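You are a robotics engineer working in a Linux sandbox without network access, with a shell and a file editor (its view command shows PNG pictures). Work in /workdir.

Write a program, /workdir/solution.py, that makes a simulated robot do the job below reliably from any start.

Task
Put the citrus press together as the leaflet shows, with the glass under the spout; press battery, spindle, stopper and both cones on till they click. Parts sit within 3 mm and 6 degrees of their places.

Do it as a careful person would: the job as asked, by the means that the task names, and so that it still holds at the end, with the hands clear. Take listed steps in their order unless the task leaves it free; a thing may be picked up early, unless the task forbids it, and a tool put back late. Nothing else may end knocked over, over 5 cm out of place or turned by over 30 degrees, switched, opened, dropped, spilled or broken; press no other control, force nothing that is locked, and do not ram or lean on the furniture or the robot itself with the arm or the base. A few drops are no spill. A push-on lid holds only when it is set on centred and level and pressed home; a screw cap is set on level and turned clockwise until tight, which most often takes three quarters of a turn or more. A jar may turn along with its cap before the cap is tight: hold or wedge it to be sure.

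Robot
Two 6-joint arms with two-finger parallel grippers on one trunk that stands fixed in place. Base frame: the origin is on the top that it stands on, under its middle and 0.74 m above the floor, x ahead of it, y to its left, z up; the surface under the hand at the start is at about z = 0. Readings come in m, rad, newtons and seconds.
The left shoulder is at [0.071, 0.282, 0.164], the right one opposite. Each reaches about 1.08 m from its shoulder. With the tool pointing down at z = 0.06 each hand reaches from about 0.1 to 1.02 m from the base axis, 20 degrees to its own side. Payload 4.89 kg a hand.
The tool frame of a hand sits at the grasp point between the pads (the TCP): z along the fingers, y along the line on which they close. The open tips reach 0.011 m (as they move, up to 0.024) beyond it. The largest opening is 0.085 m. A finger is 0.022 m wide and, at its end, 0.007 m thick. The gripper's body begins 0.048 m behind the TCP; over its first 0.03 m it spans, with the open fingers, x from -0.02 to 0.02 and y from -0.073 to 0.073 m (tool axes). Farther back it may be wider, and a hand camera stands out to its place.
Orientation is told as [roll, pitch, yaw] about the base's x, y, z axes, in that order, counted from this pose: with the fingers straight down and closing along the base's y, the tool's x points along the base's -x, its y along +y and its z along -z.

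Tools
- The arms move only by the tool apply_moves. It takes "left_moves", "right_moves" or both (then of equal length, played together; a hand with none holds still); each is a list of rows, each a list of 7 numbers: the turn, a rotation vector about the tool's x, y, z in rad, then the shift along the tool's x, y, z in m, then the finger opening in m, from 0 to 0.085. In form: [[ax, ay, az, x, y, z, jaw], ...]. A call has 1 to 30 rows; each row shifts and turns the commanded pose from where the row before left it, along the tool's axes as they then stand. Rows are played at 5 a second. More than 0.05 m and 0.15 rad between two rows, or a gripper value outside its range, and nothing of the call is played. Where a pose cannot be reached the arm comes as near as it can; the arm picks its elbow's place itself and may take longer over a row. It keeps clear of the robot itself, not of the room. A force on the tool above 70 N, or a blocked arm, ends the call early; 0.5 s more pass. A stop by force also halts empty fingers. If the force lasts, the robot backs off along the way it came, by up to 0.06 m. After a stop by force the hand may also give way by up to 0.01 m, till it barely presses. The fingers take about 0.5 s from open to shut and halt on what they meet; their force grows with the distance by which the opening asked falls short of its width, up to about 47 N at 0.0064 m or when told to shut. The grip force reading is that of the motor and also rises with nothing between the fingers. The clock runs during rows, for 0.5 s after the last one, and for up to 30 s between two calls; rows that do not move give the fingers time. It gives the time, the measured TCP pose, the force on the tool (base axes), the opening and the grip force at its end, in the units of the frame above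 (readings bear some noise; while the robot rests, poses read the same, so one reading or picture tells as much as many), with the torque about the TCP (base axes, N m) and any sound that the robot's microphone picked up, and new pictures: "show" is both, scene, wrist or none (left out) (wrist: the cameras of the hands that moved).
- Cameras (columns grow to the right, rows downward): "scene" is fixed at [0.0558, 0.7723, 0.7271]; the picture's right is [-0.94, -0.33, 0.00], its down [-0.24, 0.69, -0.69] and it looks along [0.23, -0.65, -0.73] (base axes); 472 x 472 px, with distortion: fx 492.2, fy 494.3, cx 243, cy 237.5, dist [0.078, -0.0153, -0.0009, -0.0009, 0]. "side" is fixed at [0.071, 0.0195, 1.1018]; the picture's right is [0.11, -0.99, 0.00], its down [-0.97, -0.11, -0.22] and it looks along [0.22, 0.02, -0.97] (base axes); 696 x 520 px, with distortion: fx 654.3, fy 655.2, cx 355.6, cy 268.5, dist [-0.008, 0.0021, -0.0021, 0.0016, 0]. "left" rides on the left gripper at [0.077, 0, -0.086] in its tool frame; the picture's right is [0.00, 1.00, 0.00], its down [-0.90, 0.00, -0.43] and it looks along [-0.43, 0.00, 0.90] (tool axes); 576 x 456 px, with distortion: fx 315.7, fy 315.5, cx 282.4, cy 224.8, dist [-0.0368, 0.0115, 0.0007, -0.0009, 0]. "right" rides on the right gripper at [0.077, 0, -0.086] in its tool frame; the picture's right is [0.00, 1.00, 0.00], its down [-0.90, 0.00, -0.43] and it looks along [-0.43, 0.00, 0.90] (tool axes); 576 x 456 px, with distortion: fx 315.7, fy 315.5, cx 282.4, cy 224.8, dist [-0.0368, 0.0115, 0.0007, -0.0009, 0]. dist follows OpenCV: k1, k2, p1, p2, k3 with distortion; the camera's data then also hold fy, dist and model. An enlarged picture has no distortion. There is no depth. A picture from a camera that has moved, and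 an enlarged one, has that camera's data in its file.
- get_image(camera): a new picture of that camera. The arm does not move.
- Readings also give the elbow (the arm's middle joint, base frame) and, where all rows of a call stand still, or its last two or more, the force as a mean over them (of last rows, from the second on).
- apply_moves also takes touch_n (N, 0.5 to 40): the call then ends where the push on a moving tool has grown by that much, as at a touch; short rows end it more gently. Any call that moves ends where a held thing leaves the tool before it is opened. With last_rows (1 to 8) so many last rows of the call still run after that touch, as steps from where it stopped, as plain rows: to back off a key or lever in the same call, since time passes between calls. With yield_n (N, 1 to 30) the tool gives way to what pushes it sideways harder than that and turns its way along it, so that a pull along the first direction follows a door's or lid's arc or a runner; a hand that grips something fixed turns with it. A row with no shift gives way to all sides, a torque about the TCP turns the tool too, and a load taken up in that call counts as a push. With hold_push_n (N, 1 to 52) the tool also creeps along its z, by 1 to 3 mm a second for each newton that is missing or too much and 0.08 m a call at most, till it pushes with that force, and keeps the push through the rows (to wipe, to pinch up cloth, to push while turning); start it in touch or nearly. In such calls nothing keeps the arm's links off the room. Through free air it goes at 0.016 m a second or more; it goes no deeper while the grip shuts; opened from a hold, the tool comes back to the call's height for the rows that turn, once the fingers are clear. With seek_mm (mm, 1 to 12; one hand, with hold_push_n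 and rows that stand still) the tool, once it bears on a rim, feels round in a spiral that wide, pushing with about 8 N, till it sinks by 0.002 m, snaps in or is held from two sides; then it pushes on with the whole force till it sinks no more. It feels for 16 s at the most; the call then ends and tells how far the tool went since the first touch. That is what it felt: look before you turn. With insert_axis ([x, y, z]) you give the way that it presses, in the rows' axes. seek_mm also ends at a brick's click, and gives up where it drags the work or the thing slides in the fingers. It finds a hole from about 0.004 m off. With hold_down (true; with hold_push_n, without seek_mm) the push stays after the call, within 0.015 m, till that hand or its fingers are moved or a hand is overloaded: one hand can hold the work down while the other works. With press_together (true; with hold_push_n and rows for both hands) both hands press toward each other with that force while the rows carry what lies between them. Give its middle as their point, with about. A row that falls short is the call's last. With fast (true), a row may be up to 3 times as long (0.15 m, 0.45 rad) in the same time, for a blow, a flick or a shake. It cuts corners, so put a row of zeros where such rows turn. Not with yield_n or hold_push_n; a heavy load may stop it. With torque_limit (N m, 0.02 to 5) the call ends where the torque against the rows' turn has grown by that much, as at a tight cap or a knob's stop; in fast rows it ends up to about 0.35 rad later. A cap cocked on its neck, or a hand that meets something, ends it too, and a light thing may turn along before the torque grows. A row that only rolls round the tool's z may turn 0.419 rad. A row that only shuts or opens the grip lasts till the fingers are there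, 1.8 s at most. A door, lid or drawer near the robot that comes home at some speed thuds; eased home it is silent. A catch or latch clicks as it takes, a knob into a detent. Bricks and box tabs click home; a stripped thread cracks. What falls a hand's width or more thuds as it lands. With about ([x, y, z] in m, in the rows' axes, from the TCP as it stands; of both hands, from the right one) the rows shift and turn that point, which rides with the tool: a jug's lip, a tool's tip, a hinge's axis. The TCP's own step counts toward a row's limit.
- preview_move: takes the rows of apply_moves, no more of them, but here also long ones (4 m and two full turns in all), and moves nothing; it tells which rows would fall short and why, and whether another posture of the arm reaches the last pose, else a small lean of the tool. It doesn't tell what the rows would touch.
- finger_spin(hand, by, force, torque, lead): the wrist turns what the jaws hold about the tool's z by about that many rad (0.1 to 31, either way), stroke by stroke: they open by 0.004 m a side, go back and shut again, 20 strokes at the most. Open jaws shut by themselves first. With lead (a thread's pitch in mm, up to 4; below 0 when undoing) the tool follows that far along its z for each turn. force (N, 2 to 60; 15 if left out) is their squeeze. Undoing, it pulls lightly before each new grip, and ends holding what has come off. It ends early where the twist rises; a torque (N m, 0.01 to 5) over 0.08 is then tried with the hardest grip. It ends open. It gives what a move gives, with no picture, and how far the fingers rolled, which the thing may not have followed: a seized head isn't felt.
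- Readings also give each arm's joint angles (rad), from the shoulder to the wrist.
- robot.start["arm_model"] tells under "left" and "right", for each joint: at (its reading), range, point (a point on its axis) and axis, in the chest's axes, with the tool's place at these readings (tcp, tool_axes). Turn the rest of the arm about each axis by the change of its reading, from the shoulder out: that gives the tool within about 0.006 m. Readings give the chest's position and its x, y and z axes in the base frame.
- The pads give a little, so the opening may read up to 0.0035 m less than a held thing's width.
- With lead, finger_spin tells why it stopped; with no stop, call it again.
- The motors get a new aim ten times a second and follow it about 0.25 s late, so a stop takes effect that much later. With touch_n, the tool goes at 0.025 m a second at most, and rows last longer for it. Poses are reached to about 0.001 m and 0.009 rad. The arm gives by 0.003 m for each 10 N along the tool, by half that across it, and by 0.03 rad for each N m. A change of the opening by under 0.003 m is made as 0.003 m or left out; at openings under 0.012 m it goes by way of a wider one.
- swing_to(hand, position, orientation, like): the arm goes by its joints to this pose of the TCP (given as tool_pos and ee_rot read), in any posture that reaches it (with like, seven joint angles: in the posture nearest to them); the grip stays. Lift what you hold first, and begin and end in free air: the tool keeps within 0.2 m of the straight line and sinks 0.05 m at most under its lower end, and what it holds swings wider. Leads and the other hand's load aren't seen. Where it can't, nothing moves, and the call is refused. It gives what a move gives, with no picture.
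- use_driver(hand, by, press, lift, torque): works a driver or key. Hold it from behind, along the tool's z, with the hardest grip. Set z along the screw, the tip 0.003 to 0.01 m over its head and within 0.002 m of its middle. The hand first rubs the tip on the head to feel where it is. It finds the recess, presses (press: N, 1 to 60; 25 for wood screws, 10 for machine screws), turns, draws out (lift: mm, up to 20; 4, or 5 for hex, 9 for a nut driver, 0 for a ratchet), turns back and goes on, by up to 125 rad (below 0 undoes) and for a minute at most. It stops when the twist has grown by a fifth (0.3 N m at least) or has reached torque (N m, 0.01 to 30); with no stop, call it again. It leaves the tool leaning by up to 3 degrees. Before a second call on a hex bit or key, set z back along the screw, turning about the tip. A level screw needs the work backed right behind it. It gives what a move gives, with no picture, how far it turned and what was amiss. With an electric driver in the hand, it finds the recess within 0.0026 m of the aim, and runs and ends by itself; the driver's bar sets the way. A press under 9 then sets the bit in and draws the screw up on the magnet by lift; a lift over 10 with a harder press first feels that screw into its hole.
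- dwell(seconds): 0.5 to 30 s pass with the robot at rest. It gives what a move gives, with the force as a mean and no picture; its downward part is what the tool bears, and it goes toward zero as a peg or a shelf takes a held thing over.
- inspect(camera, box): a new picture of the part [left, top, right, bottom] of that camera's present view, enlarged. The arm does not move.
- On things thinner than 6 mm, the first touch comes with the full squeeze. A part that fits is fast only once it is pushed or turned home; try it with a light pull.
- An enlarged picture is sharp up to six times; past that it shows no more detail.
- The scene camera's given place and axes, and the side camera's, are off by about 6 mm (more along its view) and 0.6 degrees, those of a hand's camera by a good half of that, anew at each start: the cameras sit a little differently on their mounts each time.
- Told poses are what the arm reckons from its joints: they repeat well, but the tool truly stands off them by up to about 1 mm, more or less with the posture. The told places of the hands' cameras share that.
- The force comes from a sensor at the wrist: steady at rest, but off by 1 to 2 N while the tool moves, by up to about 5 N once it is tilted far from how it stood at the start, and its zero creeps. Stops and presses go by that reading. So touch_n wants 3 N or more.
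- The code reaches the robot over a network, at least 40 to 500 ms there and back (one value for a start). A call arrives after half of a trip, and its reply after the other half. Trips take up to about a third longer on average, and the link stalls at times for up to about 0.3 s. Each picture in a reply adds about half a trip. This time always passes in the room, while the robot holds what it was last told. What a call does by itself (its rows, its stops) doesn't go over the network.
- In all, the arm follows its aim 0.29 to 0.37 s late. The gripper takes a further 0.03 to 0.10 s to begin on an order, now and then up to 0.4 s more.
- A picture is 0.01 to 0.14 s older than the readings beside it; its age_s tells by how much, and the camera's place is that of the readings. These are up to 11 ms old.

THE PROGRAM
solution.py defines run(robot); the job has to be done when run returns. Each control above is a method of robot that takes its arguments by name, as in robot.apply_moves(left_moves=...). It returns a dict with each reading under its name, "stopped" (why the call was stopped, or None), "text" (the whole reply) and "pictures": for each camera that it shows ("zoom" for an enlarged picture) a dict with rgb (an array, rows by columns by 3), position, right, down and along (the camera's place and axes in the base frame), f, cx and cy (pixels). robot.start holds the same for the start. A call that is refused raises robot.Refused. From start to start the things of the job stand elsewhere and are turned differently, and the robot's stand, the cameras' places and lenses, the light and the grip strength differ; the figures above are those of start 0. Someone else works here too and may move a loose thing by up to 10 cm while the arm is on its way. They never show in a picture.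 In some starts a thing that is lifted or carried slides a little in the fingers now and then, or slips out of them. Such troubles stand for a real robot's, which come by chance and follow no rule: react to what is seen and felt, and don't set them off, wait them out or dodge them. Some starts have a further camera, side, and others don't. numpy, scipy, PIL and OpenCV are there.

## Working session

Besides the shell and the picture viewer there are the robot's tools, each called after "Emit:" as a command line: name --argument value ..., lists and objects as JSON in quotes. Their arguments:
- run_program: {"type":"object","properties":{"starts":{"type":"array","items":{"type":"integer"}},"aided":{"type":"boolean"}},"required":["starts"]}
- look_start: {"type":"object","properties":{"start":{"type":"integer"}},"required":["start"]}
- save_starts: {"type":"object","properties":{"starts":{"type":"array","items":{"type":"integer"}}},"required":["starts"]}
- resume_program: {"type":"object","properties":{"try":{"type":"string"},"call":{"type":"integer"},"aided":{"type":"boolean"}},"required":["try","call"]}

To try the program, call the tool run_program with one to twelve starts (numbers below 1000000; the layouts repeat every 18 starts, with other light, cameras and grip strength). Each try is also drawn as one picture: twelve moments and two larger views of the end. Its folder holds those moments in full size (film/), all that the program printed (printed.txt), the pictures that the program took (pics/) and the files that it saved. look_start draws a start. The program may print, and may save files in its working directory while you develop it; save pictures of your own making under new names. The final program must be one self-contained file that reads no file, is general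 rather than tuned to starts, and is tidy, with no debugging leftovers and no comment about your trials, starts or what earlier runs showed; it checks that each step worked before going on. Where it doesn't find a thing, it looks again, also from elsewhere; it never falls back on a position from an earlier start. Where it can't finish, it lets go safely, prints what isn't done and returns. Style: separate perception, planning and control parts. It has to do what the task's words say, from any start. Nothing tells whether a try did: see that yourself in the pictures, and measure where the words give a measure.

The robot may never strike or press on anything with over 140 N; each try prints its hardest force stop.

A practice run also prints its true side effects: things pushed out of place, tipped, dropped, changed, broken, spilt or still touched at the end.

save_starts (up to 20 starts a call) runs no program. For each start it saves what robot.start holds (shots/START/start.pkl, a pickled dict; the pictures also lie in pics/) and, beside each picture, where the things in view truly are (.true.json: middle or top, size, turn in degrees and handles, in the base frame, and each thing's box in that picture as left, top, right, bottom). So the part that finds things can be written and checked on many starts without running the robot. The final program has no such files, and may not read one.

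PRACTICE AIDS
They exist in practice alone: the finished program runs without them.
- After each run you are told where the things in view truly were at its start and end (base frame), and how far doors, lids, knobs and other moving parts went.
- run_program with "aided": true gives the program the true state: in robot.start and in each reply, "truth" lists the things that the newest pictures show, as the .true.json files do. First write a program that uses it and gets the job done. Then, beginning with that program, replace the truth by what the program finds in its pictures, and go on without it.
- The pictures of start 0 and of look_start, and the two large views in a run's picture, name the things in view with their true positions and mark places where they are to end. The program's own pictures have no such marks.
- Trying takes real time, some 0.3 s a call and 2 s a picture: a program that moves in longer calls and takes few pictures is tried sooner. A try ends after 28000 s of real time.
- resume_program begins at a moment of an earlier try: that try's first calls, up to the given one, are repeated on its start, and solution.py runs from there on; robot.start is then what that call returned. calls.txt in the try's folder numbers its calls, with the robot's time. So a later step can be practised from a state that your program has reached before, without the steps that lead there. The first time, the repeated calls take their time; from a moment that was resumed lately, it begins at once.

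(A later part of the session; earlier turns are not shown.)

View /tmp/m_side0.png

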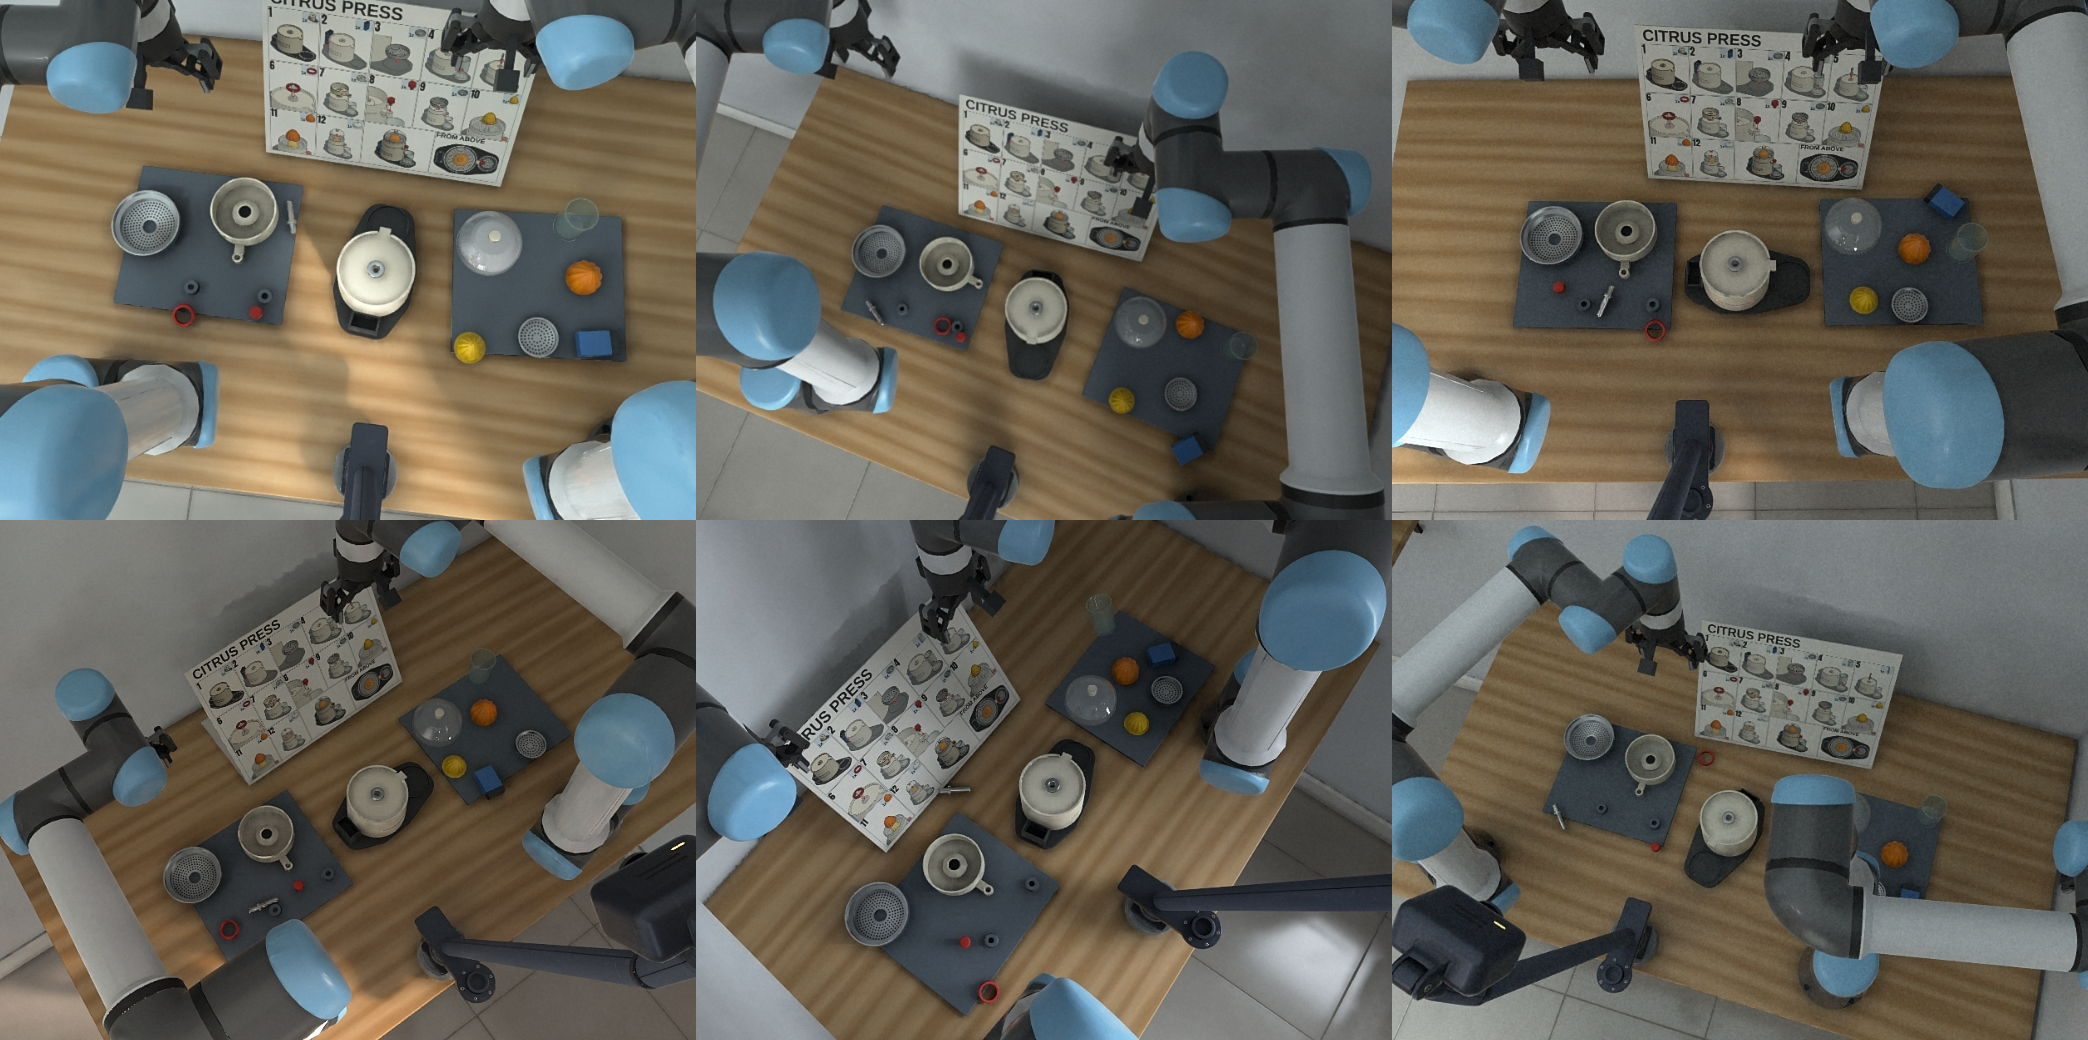

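```bash
cd /workdir; python3 -c "
import json,glob,pickle
allt={}
for i in range(18):
  d={}
  for cam in ['side','scene','left','right']:
    for t in json.load(open(f'shots/{i}/pics/000_{cam}.true.json'))['things']:
      n=t['name']
      if 'board' in n: n+=' L' if t['centre'][1]>0 else ' R'
      d[n]=t
  allt[i]=d
for n in allt[0]:
  print(n)
  for i in range(18):
    t=allt[i].get(n)
    print('  ',i, None if t is None else (t['centre'],t['size'],t['yaw'],t['tilt'],t['foot_top_z'], {k:v for k,v in t.items() if k not in ('name','centre','size','yaw','tilt','foot_top_z','box')}))
for i in range(18):
  d=pickle.load(open(f'shots/{i}/start.pkl','rb'))
  print(i,d['left_tool_pos'],d['right_tool_pos'],d['left_ee_rot'],d['right_ee_rot'],d['chest position'],d['left_joint angles'],d['right_joint angles'], [ (c,d[c]['position'].round(2).tolist(),d[c]['f']) for c in ('scene','side') if c in d], d['left']['f'],d['right']['f'])
"
```

```text
citrus press base
   0 ([0.329, 0.014, 0.053], [0.234, 0.132, 0.106], -7.0, 0, [0.0, 0.106], {})
   1 ([0.325, 0.033, 0.053], [0.234, 0.132, 0.106], -167.0, 0, [0.0, 0.106], {})
   2 ([0.303, -0.091, 0.053], [0.234, 0.132, 0.106], -92.0, 0, [0.0, 0.106], {})
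   3 ([0.317, -0.087, 0.053], [0.234, 0.132, 0.106], -86.0, 0, [0.0, 0.106], {})
   4 ([0.278, -0.084, 0.053], [0.234, 0.132, 0.106], -79.0, 0, [0.0, 0.106], {})
   5 ([0.273, -0.115, 0.053], [0.234, 0.132, 0.106], 165.0, 0, [0.0, 0.106], {})
   6 ([0.289, 0.019, 0.053], [0.234, 0.132, 0.106], 157.0, 0, [0.0, 0.106], {})
   7 ([0.32, -0.08, 0.053], [0.234, 0.132, 0.106], -163.0, 0, [0.0, 0.106], {})
   8 ([0.311, 0.065, 0.053], [0.234, 0.132, 0.106], -90.0, 0, [0.0, 0.106], {})
   9 ([0.313, -0.097, 0.053], [0.234, 0.132, 0.106], -172.0, 0, [0.0, 0.106], {})
   10 ([0.361, -0.078, 0.053], [0.234, 0.132, 0.106], -98.0, 0, [0.0, 0.106], {})
   11 ([0.297, -0.076, 0.053], [0.234, 0.132, 0.106], 158.0, 0, [0.0, 0.106], {})
   12 ([0.322, 0.004, 0.053], [0.234, 0.132, 0.106], 15.0, 0, [0.0, 0.106], {})
   13 ([0.239, -0.085, 0.053], [0.234, 0.132, 0.106], -107.0, 0, [0.0, 0.106], {})
   14 ([0.327, -0.117, 0.053], [0.234, 0.132, 0.106], -178.0, 0, [0.0, 0.106], {})
   15 ([0.309, -0.087, 0.053], [0.234, 0.132, 0.106], 94.0, 0, [0.0, 0.106], {})
   16 ([0.321, -0.064, 0.053], [0.234, 0.132, 0.106], 173.0, 0, [0.0, 0.106], {})
   17 ([0.318, 0.02, 0.053], [0.234, 0.132, 0.106], -86.0, 0, [0.0, 0.106], {})
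drip dish
   0 ([0.242, -0.261, 0.015], [0.066, 0.066, 0.013], 147.0, 0, [0.008, 0.021], {})
   1 ([0.293, -0.297, 0.015], [0.066, 0.066, 0.013], 75.0, 0, [0.008, 0.021], {})
   2 ([0.249, -0.386, 0.015], [0.066, 0.066, 0.013], -171.0, 0, [0.008, 0.021], {})
   3 ([0.245, -0.425, 0.015], [0.066, 0.066, 0.013], -81.0, 0, [0.008, 0.021], {})
   4 ([0.218, -0.402, 0.015], [0.066, 0.066, 0.013], -90.0, 0, [0.008, 0.021], {})
   5 ([0.242, -0.454, 0.015], [0.066, 0.066, 0.013], 23.0, 0, [0.008, 0.021], {})
   6 ([0.211, -0.3, 0.014], [0.066, 0.066, 0.013], -163.0, 13, [-0.002, 0.029], {})
   7 ([0.256, -0.364, 0.015], [0.066, 0.066, 0.013], -54.0, 0, [0.008, 0.021], {})
   8 ([0.268, -0.252, 0.015], [0.066, 0.066, 0.013], -90.0, 0, [0.008, 0.021], {})
   9 ([0.213, -0.377, 0.014], [0.066, 0.066, 0.013], 117.0, 15, [-0.003, 0.032], {})
   10 ([0.206, -0.437, 0.013], [0.066, 0.066, 0.013], -110.0, 11, [-0.002, 0.028], {})
   11 ([0.243, -0.37, 0.015], [0.066, 0.066, 0.013], -127.0, 0, [0.008, 0.021], {})
   12 ([0.243, -0.271, 0.015], [0.066, 0.066, 0.013], -90.0, 0, [0.008, 0.021], {})
   13 ([0.299, -0.488, 0.015], [0.066, 0.066, 0.013], -111.0, 0, [0.008, 0.021], {})
   14 ([0.217, -0.404, 0.015], [0.066, 0.066, 0.013], 89.0, 0, [0.008, 0.021], {})
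   15 ([0.218, -0.386, 0.015], [0.066, 0.066, 0.013], -59.0, 0, [0.008, 0.021], {})
   16 ([0.239, -0.425, 0.015], [0.066, 0.066, 0.013], -35.0, 0, [0.008, 0.021], {})
   17 ([0.211, -0.311, 0.015], [0.066, 0.066, 0.013], 3.0, 0, [0.008, 0.021], {})
juice glass
   0 ([0.441, -0.306, 0.044], [0.056, 0.055, 0.072], -12.0, 0, [0.008, 0.08], {})
   1 ([0.422, -0.375, 0.044], [0.056, 0.055, 0.072], -23.0, 0, [0.008, 0.08], {})
   2 ([0.357, -0.493, 0.044], [0.056, 0.055, 0.072], -9.0, 0, [0.008, 0.08], {})
   3 ([0.447, -0.443, 0.044], [0.056, 0.055, 0.072], -91.0, 0, [0.008, 0.08], {})
   4 ([0.427, -0.462, 0.042], [0.056, 0.055, 0.072], 32.0, 18, [-0.004, 0.088], {})
   5 ([0.452, -0.537, 0.044], [0.056, 0.055, 0.072], -123.0, 0, [0.008, 0.08], {})
   6 ([0.396, -0.386, 0.044], [0.056, 0.055, 0.072], -47.0, 0, [0.008, 0.08], {})
   7 ([0.454, -0.49, 0.044], [0.056, 0.055, 0.072], 15.0, 0, [0.008, 0.08], {})
   8 ([0.462, -0.337, 0.044], [0.056, 0.055, 0.072], 169.0, 0, [0.008, 0.08], {})
   9 ([0.449, -0.419, 0.044], [0.056, 0.055, 0.072], 32.0, 0, [0.008, 0.08], {})
   10 ([0.455, -0.426, 0.044], [0.056, 0.055, 0.072], -176.0, 0, [0.008, 0.08], {})
   11 ([0.455, -0.466, 0.044], [0.056, 0.055, 0.072], 130.0, 0, [0.008, 0.08], {})
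   12 ([0.442, -0.341, 0.044], [0.056, 0.055, 0.072], 95.0, 0, [0.008, 0.08], {})
   13 ([0.392, -0.419, 0.044], [0.056, 0.055, 0.072], 168.0, 0, [0.008, 0.08], {})
   14 ([0.295, -0.479, 0.044], [0.056, 0.055, 0.072], 83.0, 0, [0.008, 0.08], {})
   15 ([0.435, -0.485, 0.044], [0.056, 0.055, 0.072], 142.0, 0, [0.008, 0.08], {})
   16 ([0.455, -0.463, 0.044], [0.056, 0.055, 0.072], -7.0, 0, [0.008, 0.08], {})
   17 ([0.423, -0.373, 0.044], [0.056, 0.055, 0.072], -143.0, 0, [0.008, 0.08], {})
seal ring
   0 ([0.215, 0.329, 0.011], [0.038, 0.038, 0.009], 4.0, 20, [-0.001, 0.022], {})
   1 ([0.252, 0.217, 0.013], [0.038, 0.038, 0.009], 5.0, 0, [0.008, 0.017], {})
   2 ([0.207, 0.077, 0.012], [0.038, 0.038, 0.009], -97.0, 24, [-0.001, 0.024], {})
   3 ([0.277, 0.317, 0.013], [0.038, 0.038, 0.009], 17.0, 0, [0.008, 0.017], {})
   4 ([0.158, 0.295, 0.01], [0.038, 0.038, 0.009], 155.0, 19, [-0.002, 0.023], {})
   5 ([0.447, -0.015, 0.005], [0.038, 0.038, 0.009], -26.0, 0, [0.0, 0.009], {})
   6 ([0.211, 0.224, 0.01], [0.038, 0.038, 0.009], 0.0, 19, [0.0, 0.021], {})
   7 ([0.217, 0.148, 0.013], [0.038, 0.038, 0.009], 92.0, 0, [0.008, 0.017], {})
   8 ([0.234, 0.41, 0.013], [0.038, 0.038, 0.009], 98.0, 0, [0.008, 0.017], {})
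   9 ([0.288, 0.322, 0.013], [0.038, 0.038, 0.009], -110.0, 0, [0.008, 0.017], {})
   10 ([0.228, 0.274, 0.013], [0.038, 0.038, 0.009], 58.0, 0, [0.008, 0.017], {})
   11 ([0.243, 0.276, 0.013], [0.038, 0.038, 0.009], 138.0, 0, [0.008, 0.017], {})
   12 ([0.207, 0.288, 0.01], [0.038, 0.038, 0.009], 104.0, 20, [-0.002, 0.023], {})
   13 ([0.161, 0.253, 0.011], [0.038, 0.038, 0.009], 6.0, 20, [0.0, 0.022], {})
   14 ([0.219, 0.238, 0.013], [0.038, 0.038, 0.009], 27.0, 0, [0.008, 0.017], {})
   15 ([0.212, 0.157, 0.012], [0.038, 0.038, 0.009], -112.0, 24, [-0.002, 0.026], {})
   16 ([0.251, 0.312, 0.013], [0.038, 0.038, 0.009], 11.0, 0, [0.008, 0.017], {})
   17 ([0.258, 0.262, 0.013], [0.038, 0.038, 0.009], -90.0, 0, [0.008, 0.017], {})
juice collector
   0 ([0.385, 0.251, 0.025], [0.145, 0.112, 0.034], 179.0, 0, [0.008, 0.042], {})
   1 ([0.375, 0.241, 0.025], [0.145, 0.112, 0.034], -101.0, 0, [0.008, 0.042], {})
   2 ([0.378, 0.137, 0.025], [0.145, 0.112, 0.034], 179.0, 0, [0.008, 0.042], {})
   3 ([0.382, 0.152, 0.025], [0.145, 0.112, 0.034], 180.0, 0, [0.008, 0.042], {})
   4 ([0.332, 0.152, 0.025], [0.145, 0.112, 0.034], 180.0, 0, [0.008, 0.042], {})
   5 ([0.382, 0.102, 0.025], [0.145, 0.112, 0.034], 180.0, 0, [0.008, 0.042], {})
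   6 ([0.381, 0.291, 0.025], [0.145, 0.112, 0.034], -176.0, 0, [0.008, 0.042], {})
   7 ([0.378, 0.14, 0.025], [0.145, 0.112, 0.034], 179.0, 0, [0.008, 0.042], {})
   8 ([0.378, 0.302, 0.025], [0.145, 0.112, 0.034], 179.0, 0, [0.008, 0.042], {})
   9 ([0.377, 0.154, 0.025], [0.145, 0.112, 0.034], 178.0, 0, [0.008, 0.042], {})
   10 ([0.371, 0.166, 0.025], [0.145, 0.112, 0.034], 176.0, 0, [0.008, 0.042], {})
   11 ([0.38, 0.15, 0.025], [0.145, 0.112, 0.034], -179.0, 0, [0.008, 0.042], {})
   12 ([0.38, 0.254, 0.025], [0.145, 0.112, 0.034], 179.0, 0, [0.008, 0.042], {})
   13 ([0.335, 0.161, 0.025], [0.145, 0.112, 0.034], -179.0, 0, [0.008, 0.042], {})
   14 ([0.38, 0.129, 0.025], [0.145, 0.112, 0.034], -178.0, 0, [0.008, 0.042], {})
   15 ([0.382, 0.152, 0.025], [0.145, 0.112, 0.034], 180.0, 0, [0.008, 0.042], {})
   16 ([0.379, 0.151, 0.025], [0.145, 0.112, 0.034], -178.0, 0, [0.008, 0.042], {})
   17 ([0.382, 0.252, 0.025], [0.145, 0.112, 0.034], 180.0, 0, [0.008, 0.042], {})
pulp sieve
   0 ([0.361, 0.415, 0.022], [0.116, 0.116, 0.027], -14.0, 0, [0.008, 0.035], {})
   1 ([0.352, 0.405, 0.022], [0.116, 0.116, 0.027], -87.0, 0, [0.008, 0.035], {})
   2 ([0.385, 0.276, 0.022], [0.116, 0.116, 0.027], -91.0, 0, [0.008, 0.035], {})
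   3 ([0.408, 0.32, 0.022], [0.116, 0.116, 0.027], 101.0, 0, [0.008, 0.035], {})
   4 ([0.404, 0.306, 0.022], [0.116, 0.116, 0.027], -126.0, 0, [0.008, 0.035], {})
   5 ([0.408, 0.256, 0.022], [0.116, 0.116, 0.027], -5.0, 0, [0.008, 0.035], {})
   6 ([0.297, 0.415, 0.022], [0.116, 0.116, 0.027], -176.0, 0, [0.008, 0.035], {})
   7 ([0.383, 0.279, 0.022], [0.116, 0.116, 0.027], -91.0, 0, [0.008, 0.035], {})
   8 ([0.446, 0.465, 0.022], [0.116, 0.116, 0.027], 143.0, 0, [0.008, 0.035], {})
   9 ([0.454, 0.291, 0.022], [0.116, 0.116, 0.027], -106.0, 0, [0.008, 0.035], {})
   10 ([0.462, 0.304, 0.022], [0.116, 0.116, 0.027], -167.0, 0, [0.008, 0.035], {})
   11 ([0.4, 0.305, 0.022], [0.116, 0.116, 0.027], -108.0, 0, [0.008, 0.035], {})
   12 ([0.37, 0.423, 0.022], [0.116, 0.116, 0.027], -59.0, 0, [0.008, 0.035], {})
   13 ([0.318, 0.32, 0.022], [0.116, 0.116, 0.027], -16.0, 0, [0.008, 0.035], {})
   14 ([0.378, 0.297, 0.022], [0.116, 0.116, 0.027], -88.0, 0, [0.008, 0.035], {})
   15 ([0.344, 0.289, 0.022], [0.116, 0.116, 0.027], 92.0, 0, [0.008, 0.035], {})
   16 ([0.43, 0.291, 0.022], [0.116, 0.116, 0.027], -178.0, 0, [0.008, 0.035], {})
   17 ([0.399, 0.41, 0.022], [0.116, 0.116, 0.027], -86.0, 0, [0.008, 0.035], {})
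dust cover
   0 ([0.393, -0.17, 0.039], [0.108, 0.108, 0.062], -87.0, 0, [0.008, 0.07], {})
   1 ([0.405, -0.173, 0.039], [0.108, 0.108, 0.062], -92.0, 0, [0.008, 0.07], {})
   2 ([0.402, -0.291, 0.039], [0.108, 0.108, 0.062], -90.0, 0, [0.008, 0.07], {})
   3 ([0.402, -0.291, 0.039], [0.108, 0.108, 0.062], -90.0, 0, [0.008, 0.07], {})
   4 ([0.335, -0.288, 0.039], [0.108, 0.108, 0.062], 92.0, 0, [0.008, 0.07], {})
   5 ([0.402, -0.36, 0.039], [0.108, 0.108, 0.062], 119.0, 0, [0.008, 0.07], {})
   6 ([0.402, -0.191, 0.039], [0.108, 0.108, 0.062], -90.0, 0, [0.008, 0.07], {})
   7 ([0.402, -0.291, 0.039], [0.108, 0.108, 0.062], -90.0, 0, [0.008, 0.07], {})
   8 ([0.402, -0.141, 0.039], [0.108, 0.108, 0.062], -90.0, 0, [0.008, 0.07], {})
   9 ([0.405, -0.271, 0.039], [0.108, 0.108, 0.062], -92.0, 0, [0.008, 0.07], {})
   10 ([0.403, -0.275, 0.039], [0.108, 0.108, 0.062], -93.0, 0, [0.008, 0.07], {})
   11 ([0.402, -0.291, 0.039], [0.108, 0.108, 0.062], -90.0, 0, [0.008, 0.07], {})
   12 ([0.396, -0.193, 0.039], [0.108, 0.108, 0.062], -87.0, 0, [0.008, 0.07], {})
   13 ([0.339, -0.297, 0.039], [0.108, 0.108, 0.062], -90.0, 0, [0.008, 0.07], {})
   14 ([0.402, -0.291, 0.039], [0.108, 0.108, 0.062], -90.0, 0, [0.008, 0.07], {})
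   15 ([0.392, -0.295, 0.039], [0.108, 0.108, 0.062], -87.0, 0, [0.008, 0.07], {})
   16 ([0.404, -0.281, 0.039], [0.108, 0.108, 0.062], -92.0, 0, [0.008, 0.07], {})
   17 ([0.39, -0.189, 0.039], [0.108, 0.108, 0.062], -89.0, 0, [0.008, 0.07], {})
battery
   0 ([0.243, -0.358, 0.018], [0.02, 0.04, 0.064], 102.0, 90, [0.008, 0.028], {})
   1 ([0.197, -0.347, 0.016], [0.02, 0.04, 0.064], 178.0, 83, [0.0, 0.032], {})
   2 ([0.453, -0.47, 0.018], [0.02, 0.04, 0.064], -47.0, 90, [0.008, 0.028], {})
   3 ([0.227, -0.296, 0.018], [0.02, 0.04, 0.064], 173.0, 90, [0.008, 0.028], {})
   4 ([0.27, -0.473, 0.018], [0.02, 0.04, 0.064], 44.0, 90, [0.008, 0.028], {})
   5 ([0.252, -0.536, 0.018], [0.02, 0.04, 0.064], -165.0, 90, [0.008, 0.028], {})
   6 ([0.21, -0.193, 0.017], [0.02, 0.04, 0.064], 180.0, 77, [0.0, 0.034], {})
   7 ([0.224, -0.283, 0.018], [0.02, 0.04, 0.064], -133.0, 90, [0.008, 0.028], {})
   8 ([0.221, -0.337, 0.018], [0.02, 0.04, 0.064], -143.0, 90, [0.008, 0.028], {})
   9 ([0.285, -0.453, 0.018], [0.02, 0.04, 0.064], -109.0, 90, [0.008, 0.028], {})
   10 ([0.378, -0.488, 0.018], [0.02, 0.04, 0.064], 112.0, 90, [0.008, 0.028], {})
   11 ([0.27, -0.489, 0.04], [0.02, 0.04, 0.064], -90.0, 0, [0.008, 0.072], {})
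   12 ([0.343, -0.361, 0.018], [0.02, 0.04, 0.064], -139.0, 90, [0.008, 0.028], {})
   13 ([0.191, -0.463, 0.018], [0.02, 0.04, 0.064], -148.0, 90, [0.008, 0.028], {})
   14 ([0.295, -0.289, 0.018], [0.02, 0.04, 0.064], 58.0, 90, [0.008, 0.028], {})
   15 ([0.326, -0.486, 0.018], [0.02, 0.04, 0.064], -99.0, 90, [0.008, 0.028], {})
   16 ([0.343, -0.452, 0.018], [0.02, 0.04, 0.064], -125.0, 90, [0.008, 0.028], {})
   17 ([0.346, -0.384, 0.018], [0.02, 0.04, 0.064], -116.0, 90, [0.008, 0.028], {})
drive spindle
   0 ([0.403, 0.171, 0.016], [0.018, 0.018, 0.062], 16.0, 96, [0.004, 0.028], {})
   1 ([0.227, 0.363, 0.016], [0.018, 0.018, 0.062], -124.0, 96, [0.004, 0.028], {})
   2 ([0.261, 0.17, 0.016], [0.018, 0.018, 0.062], 94.0, 96, [0.002, 0.03], {})
   3 ([0.279, 0.235, 0.016], [0.018, 0.018, 0.062], -99.0, 96, [0.004, 0.028], {})
   4 ([0.447, 0.031, 0.008], [0.018, 0.018, 0.062], 133.0, 96, [-0.006, 0.022], {})
   5 ([0.211, 0.255, 0.014], [0.018, 0.018, 0.062], -171.0, 108, [-0.006, 0.034], {})
   6 ([0.283, 0.315, 0.016], [0.018, 0.018, 0.062], 32.0, 96, [0.004, 0.028], {})
   7 ([0.226, 0.225, 0.016], [0.018, 0.018, 0.062], 16.0, 96, [0.004, 0.028], {})
   8 ([0.246, 0.479, 0.016], [0.018, 0.018, 0.062], -87.0, 96, [0.004, 0.028], {})
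   9 ([0.36, 0.317, 0.016], [0.018, 0.018, 0.062], 139.0, 96, [0.004, 0.028], {})
   10 ([0.307, 0.299, 0.016], [0.018, 0.018, 0.062], -51.0, 96, [0.004, 0.028], {})
   11 ([0.298, 0.243, 0.016], [0.018, 0.018, 0.062], 23.0, 96, [0.004, 0.028], {})
   12 ([0.213, 0.184, 0.014], [0.018, 0.018, 0.062], -163.0, 109, [-0.007, 0.035], {})
   13 ([0.22, 0.174, 0.016], [0.018, 0.018, 0.062], 169.0, 96, [0.002, 0.03], {})
   14 ([0.223, 0.115, 0.016], [0.018, 0.018, 0.062], -77.0, 96, [0.004, 0.028], {})
   15 ([0.307, 0.042, 0.008], [0.018, 0.018, 0.062], -73.0, 96, [-0.006, 0.022], {})
   16 ([0.35, 0.07, 0.016], [0.018, 0.018, 0.062], 146.0, 96, [0.004, 0.028], {})
   17 ([0.295, 0.354, 0.016], [0.018, 0.018, 0.062], -99.0, 96, [0.004, 0.028], {})
spout stopper
   0 ([0.231, 0.206, 0.02], [0.02, 0.02, 0.024], -63.0, 0, [0.008, 0.032], {})
   1 ([0.244, 0.169, 0.02], [0.02, 0.02, 0.024], 50.0, 0, [0.008, 0.032], {})
   2 ([0.285, 0.254, 0.02], [0.02, 0.02, 0.024], 92.0, 0, [0.008, 0.032], {})
   3 ([0.269, 0.157, 0.02], [0.02, 0.02, 0.024], 164.0, 0, [0.008, 0.032], {})
   4 ([0.243, 0.252, 0.02], [0.02, 0.02, 0.024], 172.0, 0, [0.008, 0.032], {})
   5 ([0.207, 0.025, 0.012], [0.02, 0.02, 0.024], -140.0, 0, [0.0, 0.024], {})
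   6 ([0.388, 0.156, 0.012], [0.02, 0.02, 0.024], -3.0, 0, [0.0, 0.024], {})
   7 ([0.28, 0.309, 0.02], [0.02, 0.02, 0.024], -56.0, 0, [0.008, 0.032], {})
   8 ([0.431, 0.178, 0.012], [0.02, 0.02, 0.024], -124.0, 0, [0.0, 0.024], {})
   9 ([0.424, 0.025, 0.012], [0.02, 0.02, 0.024], 123.0, 180, [0.0, 0.024], {})
   10 ([0.243, 0.042, 0.012], [0.02, 0.02, 0.024], -123.0, 0, [0.0, 0.024], {})
   11 ([0.257, 0.062, 0.02], [0.02, 0.02, 0.024], -90.0, 0, [0.008, 0.032], {})
   12 ([0.225, 0.13, 0.012], [0.02, 0.02, 0.024], 13.0, 0, [0.0, 0.024], {})
   13 ([0.128, 0.298, 0.012], [0.02, 0.02, 0.024], 102.0, 180, [0.0, 0.024], {})
   14 ([0.42, 0.029, 0.012], [0.02, 0.02, 0.024], -83.0, 0, [0.0, 0.024], {})
   15 ([0.428, 0.308, 0.02], [0.02, 0.02, 0.024], -17.0, 0, [0.008, 0.032], {})
   16 ([0.236, 0.13, 0.02], [0.02, 0.02, 0.024], -117.0, 0, [0.008, 0.032], {})
   17 ([0.452, 0.153, 0.012], [0.02, 0.02, 0.024], -38.0, 0, [0.0, 0.024], {})
small cone
   0 ([0.214, -0.151, 0.027], [0.052, 0.052, 0.037], 98.0, 0, [0.008, 0.045], {})
   1 ([0.239, -0.189, 0.027], [0.052, 0.052, 0.037], 168.0, 0, [0.008, 0.045], {})
   2 ([0.261, -0.305, 0.027], [0.052, 0.052, 0.037], 85.0, 0, [0.008, 0.045], {})
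   3 ([0.301, -0.261, 0.027], [0.052, 0.052, 0.037], -63.0, 0, [0.008, 0.045], {})
   4 ([0.229, -0.304, 0.027], [0.052, 0.052, 0.037], -127.0, 0, [0.008, 0.045], {})
   5 ([0.219, -0.316, 0.027], [0.052, 0.052, 0.037], -33.0, 0, [0.008, 0.045], {})
   6 ([0.225, -0.394, 0.027], [0.052, 0.052, 0.037], -94.0, 0, [0.008, 0.045], {})
   7 ([0.298, -0.245, 0.027], [0.052, 0.052, 0.037], -115.0, 0, [0.008, 0.045], {})
   8 ([0.222, -0.144, 0.027], [0.052, 0.052, 0.037], -110.0, 0, [0.008, 0.045], {})
   9 ([0.305, -0.269, 0.027], [0.052, 0.052, 0.037], -178.0, 0, [0.008, 0.045], {})
   10 ([0.262, -0.318, 0.027], [0.052, 0.052, 0.037], -27.0, 0, [0.008, 0.045], {})
   11 ([0.305, -0.242, 0.027], [0.052, 0.052, 0.037], 92.0, 0, [0.008, 0.045], {})
   12 ([0.262, -0.188, 0.027], [0.052, 0.052, 0.037], -87.0, 0, [0.008, 0.045], {})
   13 ([0.225, -0.305, 0.027], [0.052, 0.052, 0.037], 105.0, 0, [0.008, 0.045], {})
   14 ([0.209, -0.272, 0.025], [0.052, 0.052, 0.037], -63.0, 17, [-0.003, 0.053], {})
   15 ([0.214, -0.289, 0.027], [0.052, 0.052, 0.037], 66.0, 0, [0.008, 0.045], {})
   16 ([0.299, -0.237, 0.027], [0.052, 0.052, 0.037], 133.0, 0, [0.008, 0.045], {})
   17 ([0.233, -0.169, 0.027], [0.052, 0.052, 0.037], -116.0, 0, [0.008, 0.045], {})
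large cone
   0 ([0.352, -0.334, 0.032], [0.058, 0.058, 0.048], -99.0, 0, [0.008, 0.056], {})
   1 ([0.438, -0.274, 0.032], [0.058, 0.058, 0.048], -98.0, 0, [0.008, 0.056], {})
   2 ([0.359, -0.406, 0.032], [0.058, 0.058, 0.048], -24.0, 0, [0.008, 0.056], {})
   3 ([0.365, -0.392, 0.032], [0.058, 0.058, 0.048], -90.0, 0, [0.008, 0.056], {})
   4 ([0.315, -0.392, 0.032], [0.058, 0.058, 0.048], -90.0, 0, [0.008, 0.056], {})
   5 ([0.344, -0.486, 0.032], [0.058, 0.058, 0.048], 180.0, 0, [0.008, 0.056], {})
   6 ([0.304, -0.301, 0.032], [0.058, 0.058, 0.048], 174.0, 0, [0.008, 0.056], {})
   7 ([0.365, -0.392, 0.032], [0.058, 0.058, 0.048], -90.0, 0, [0.008, 0.056], {})
   8 ([0.365, -0.242, 0.032], [0.058, 0.058, 0.048], -90.0, 0, [0.008, 0.056], {})
   9 ([0.365, -0.371, 0.032], [0.058, 0.058, 0.048], -92.0, 0, [0.008, 0.056], {})
   10 ([0.365, -0.392, 0.032], [0.058, 0.058, 0.048], -90.0, 0, [0.008, 0.056], {})
   11 ([0.204, -0.265, 0.03], [0.058, 0.058, 0.048], -136.0, 13, [-0.003, 0.063], {})
   12 ([0.365, -0.296, 0.032], [0.058, 0.058, 0.048], -87.0, 0, [0.008, 0.056], {})
   13 ([0.301, -0.398, 0.032], [0.058, 0.058, 0.048], -90.0, 0, [0.008, 0.056], {})
   14 ([0.365, -0.392, 0.032], [0.058, 0.058, 0.048], -90.0, 0, [0.008, 0.056], {})
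   15 ([0.361, -0.398, 0.032], [0.058, 0.058, 0.048], -87.0, 0, [0.008, 0.056], {})
   16 ([0.364, -0.381, 0.032], [0.058, 0.058, 0.048], -92.0, 0, [0.008, 0.056], {})
   17 ([0.355, -0.291, 0.032], [0.058, 0.058, 0.048], -89.0, 0, [0.008, 0.056], {})
citrus press leaflet
   0 ([0.609, 0.02, 0.133], [0.42, 0.193, 0.265], -93.0, 0, [0.0, 0.265], {})
   1 ([0.611, 0.083, 0.133], [0.42, 0.193, 0.265], -85.0, 0, [0.0, 0.265], {})
   2 ([0.595, -0.113, 0.133], [0.42, 0.193, 0.265], -94.0, 0, [0.0, 0.265], {})
   3 ([0.623, -0.082, 0.133], [0.42, 0.193, 0.265], -88.0, 0, [0.0, 0.265], {})
   4 ([0.565, -0.004, 0.133], [0.42, 0.193, 0.265], -92.0, 0, [0.0, 0.265], {})
   5 ([0.606, -0.173, 0.133], [0.42, 0.193, 0.265], -85.0, 0, [0.0, 0.265], {})
   6 ([0.598, 0.1, 0.133], [0.42, 0.193, 0.265], -88.0, 0, [0.0, 0.265], {})
   7 ([0.626, -0.139, 0.133], [0.42, 0.193, 0.265], -91.0, 0, [0.0, 0.265], {})
   8 ([0.59, -0.007, 0.133], [0.42, 0.193, 0.265], -89.0, 0, [0.0, 0.265], {})
   9 ([0.607, -0.057, 0.133], [0.42, 0.193, 0.265], -90.0, 0, [0.0, 0.265], {})
   10 ([0.613, -0.043, 0.133], [0.42, 0.193, 0.265], -86.0, 0, [0.0, 0.265], {})
   11 ([0.587, -0.107, 0.133], [0.42, 0.193, 0.265], -91.0, 0, [0.0, 0.265], {})
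   12 ([0.611, 0.116, 0.133], [0.42, 0.193, 0.265], -94.0, 0, [0.0, 0.265], {})
   13 ([0.571, -0.106, 0.133], [0.42, 0.193, 0.265], -88.0, 0, [0.0, 0.265], {})
   14 ([0.613, -0.004, 0.133], [0.42, 0.193, 0.265], -91.0, 0, [0.0, 0.265], {})
   15 ([0.603, -0.041, 0.133], [0.42, 0.193, 0.265], -87.0, 0, [0.0, 0.265], {})
   16 ([0.593, -0.117, 0.133], [0.42, 0.193, 0.265], -90.0, 0, [0.0, 0.265], {})
   17 ([0.603, 0.048, 0.133], [0.42, 0.193, 0.265], -88.0, 0, [0.0, 0.265], {})
citrus press parts board L
   0 ([0.345, 0.307, 0.011], [0.29, 0.25, 0.022], -91.0, 0, [0.0, 0.022], {})
   1 ([0.338, 0.302, 0.011], [0.29, 0.25, 0.022], -88.0, 0, [0.0, 0.022], {})
   2 ([0.338, 0.193, 0.011], [0.29, 0.25, 0.022], -91.0, 0, [0.0, 0.022], {})
   3 ([0.34, 0.207, 0.011], [0.29, 0.25, 0.022], -90.0, 0, [0.0, 0.022], {})
   4 ([0.29, 0.207, 0.011], [0.29, 0.25, 0.022], -90.0, 0, [0.0, 0.022], {})
   5 ([0.34, 0.157, 0.011], [0.29, 0.25, 0.022], -90.0, 0, [0.0, 0.022], {})
   6 ([0.336, 0.343, 0.011], [0.29, 0.25, 0.022], -86.0, 0, [0.0, 0.022], {})
   7 ([0.337, 0.195, 0.011], [0.29, 0.25, 0.022], -91.0, 0, [0.0, 0.022], {})
   8 ([0.337, 0.358, 0.011], [0.29, 0.25, 0.022], -91.0, 0, [0.0, 0.022], {})
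   9 ([0.338, 0.211, 0.011], [0.29, 0.25, 0.022], -92.0, 0, [0.0, 0.022], {})
   10 ([0.334, 0.223, 0.011], [0.29, 0.25, 0.022], -94.0, 0, [0.0, 0.022], {})
   11 ([0.338, 0.204, 0.011], [0.29, 0.25, 0.022], -89.0, 0, [0.0, 0.022], {})
   12 ([0.339, 0.31, 0.011], [0.29, 0.25, 0.022], -91.0, 0, [0.0, 0.022], {})
   13 ([0.293, 0.215, 0.011], [0.29, 0.25, 0.022], -89.0, 0, [0.0, 0.022], {})
   14 ([0.336, 0.211, 0.011], [0.29, 0.25, 0.022], -88.0, 0, [0.0, 0.022], {})
   15 ([0.34, 0.207, 0.011], [0.29, 0.25, 0.022], -90.0, 0, [0.0, 0.022], {})
   16 ([0.336, 0.205, 0.011], [0.29, 0.25, 0.022], -88.0, 0, [0.0, 0.022], {})
   17 ([0.34, 0.307, 0.011], [0.29, 0.25, 0.022], -90.0, 0, [0.0, 0.022], {})
citrus press parts board R
   0 ([0.336, -0.259, 0.004], [0.29, 0.25, 0.008], -87.0, 0, [0.0, 0.008], {})
   1 None
   2 ([0.34, -0.377, 0.004], [0.29, 0.25, 0.008], -90.0, 0, [0.0, 0.008], {})
   3 None
   4 ([0.29, -0.377, 0.004], [0.29, 0.25, 0.008], -90.0, 0, [0.0, 0.008], {})
   5 None
   6 ([0.34, -0.277, 0.004], [0.29, 0.25, 0.008], -90.0, 0, [0.0, 0.008], {})
   7 ([0.34, -0.377, 0.004], [0.29, 0.25, 0.008], -90.0, 0, [0.0, 0.008], {})
   8 ([0.34, -0.227, 0.004], [0.29, 0.25, 0.008], -90.0, 0, [0.0, 0.008], {})
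   9 ([0.341, -0.355, 0.004], [0.29, 0.25, 0.008], -92.0, 0, [0.0, 0.008], {})
   10 None
   11 ([0.34, -0.377, 0.004], [0.29, 0.25, 0.008], -90.0, 0, [0.0, 0.008], {})
   12 ([0.339, -0.282, 0.004], [0.29, 0.25, 0.008], -87.0, 0, [0.0, 0.008], {})
   13 None
   14 ([0.34, -0.377, 0.004], [0.29, 0.25, 0.008], -90.0, 0, [0.0, 0.008], {})
   15 ([0.335, -0.385, 0.004], [0.29, 0.25, 0.008], -87.0, 0, [0.0, 0.008], {})
   16 ([0.339, -0.365, 0.004], [0.29, 0.25, 0.008], -92.0, 0, [0.0, 0.008], {})
   17 ([0.33, -0.277, 0.004], [0.29, 0.25, 0.008], -89.0, 0, [0.0, 0.008], {})Traceback (most recent call last):
  File "<string>", line 19, in <module>
    print(i,d['left_tool_pos'],d['right_tool_pos'],d['left_ee_rot'],d['right_ee_rot'],d['chest position'],d['left_joint angles'],d['right_joint angles'], [ (c,d[c]['position'].round(2).tolist(),d[c]['f']) for c in ('scene','side') if c in d], d['left']['f'],d['right']['f'])
                                                                                                                                                                                                                                                   ~^^^^^^^^
KeyError: 'left'
```

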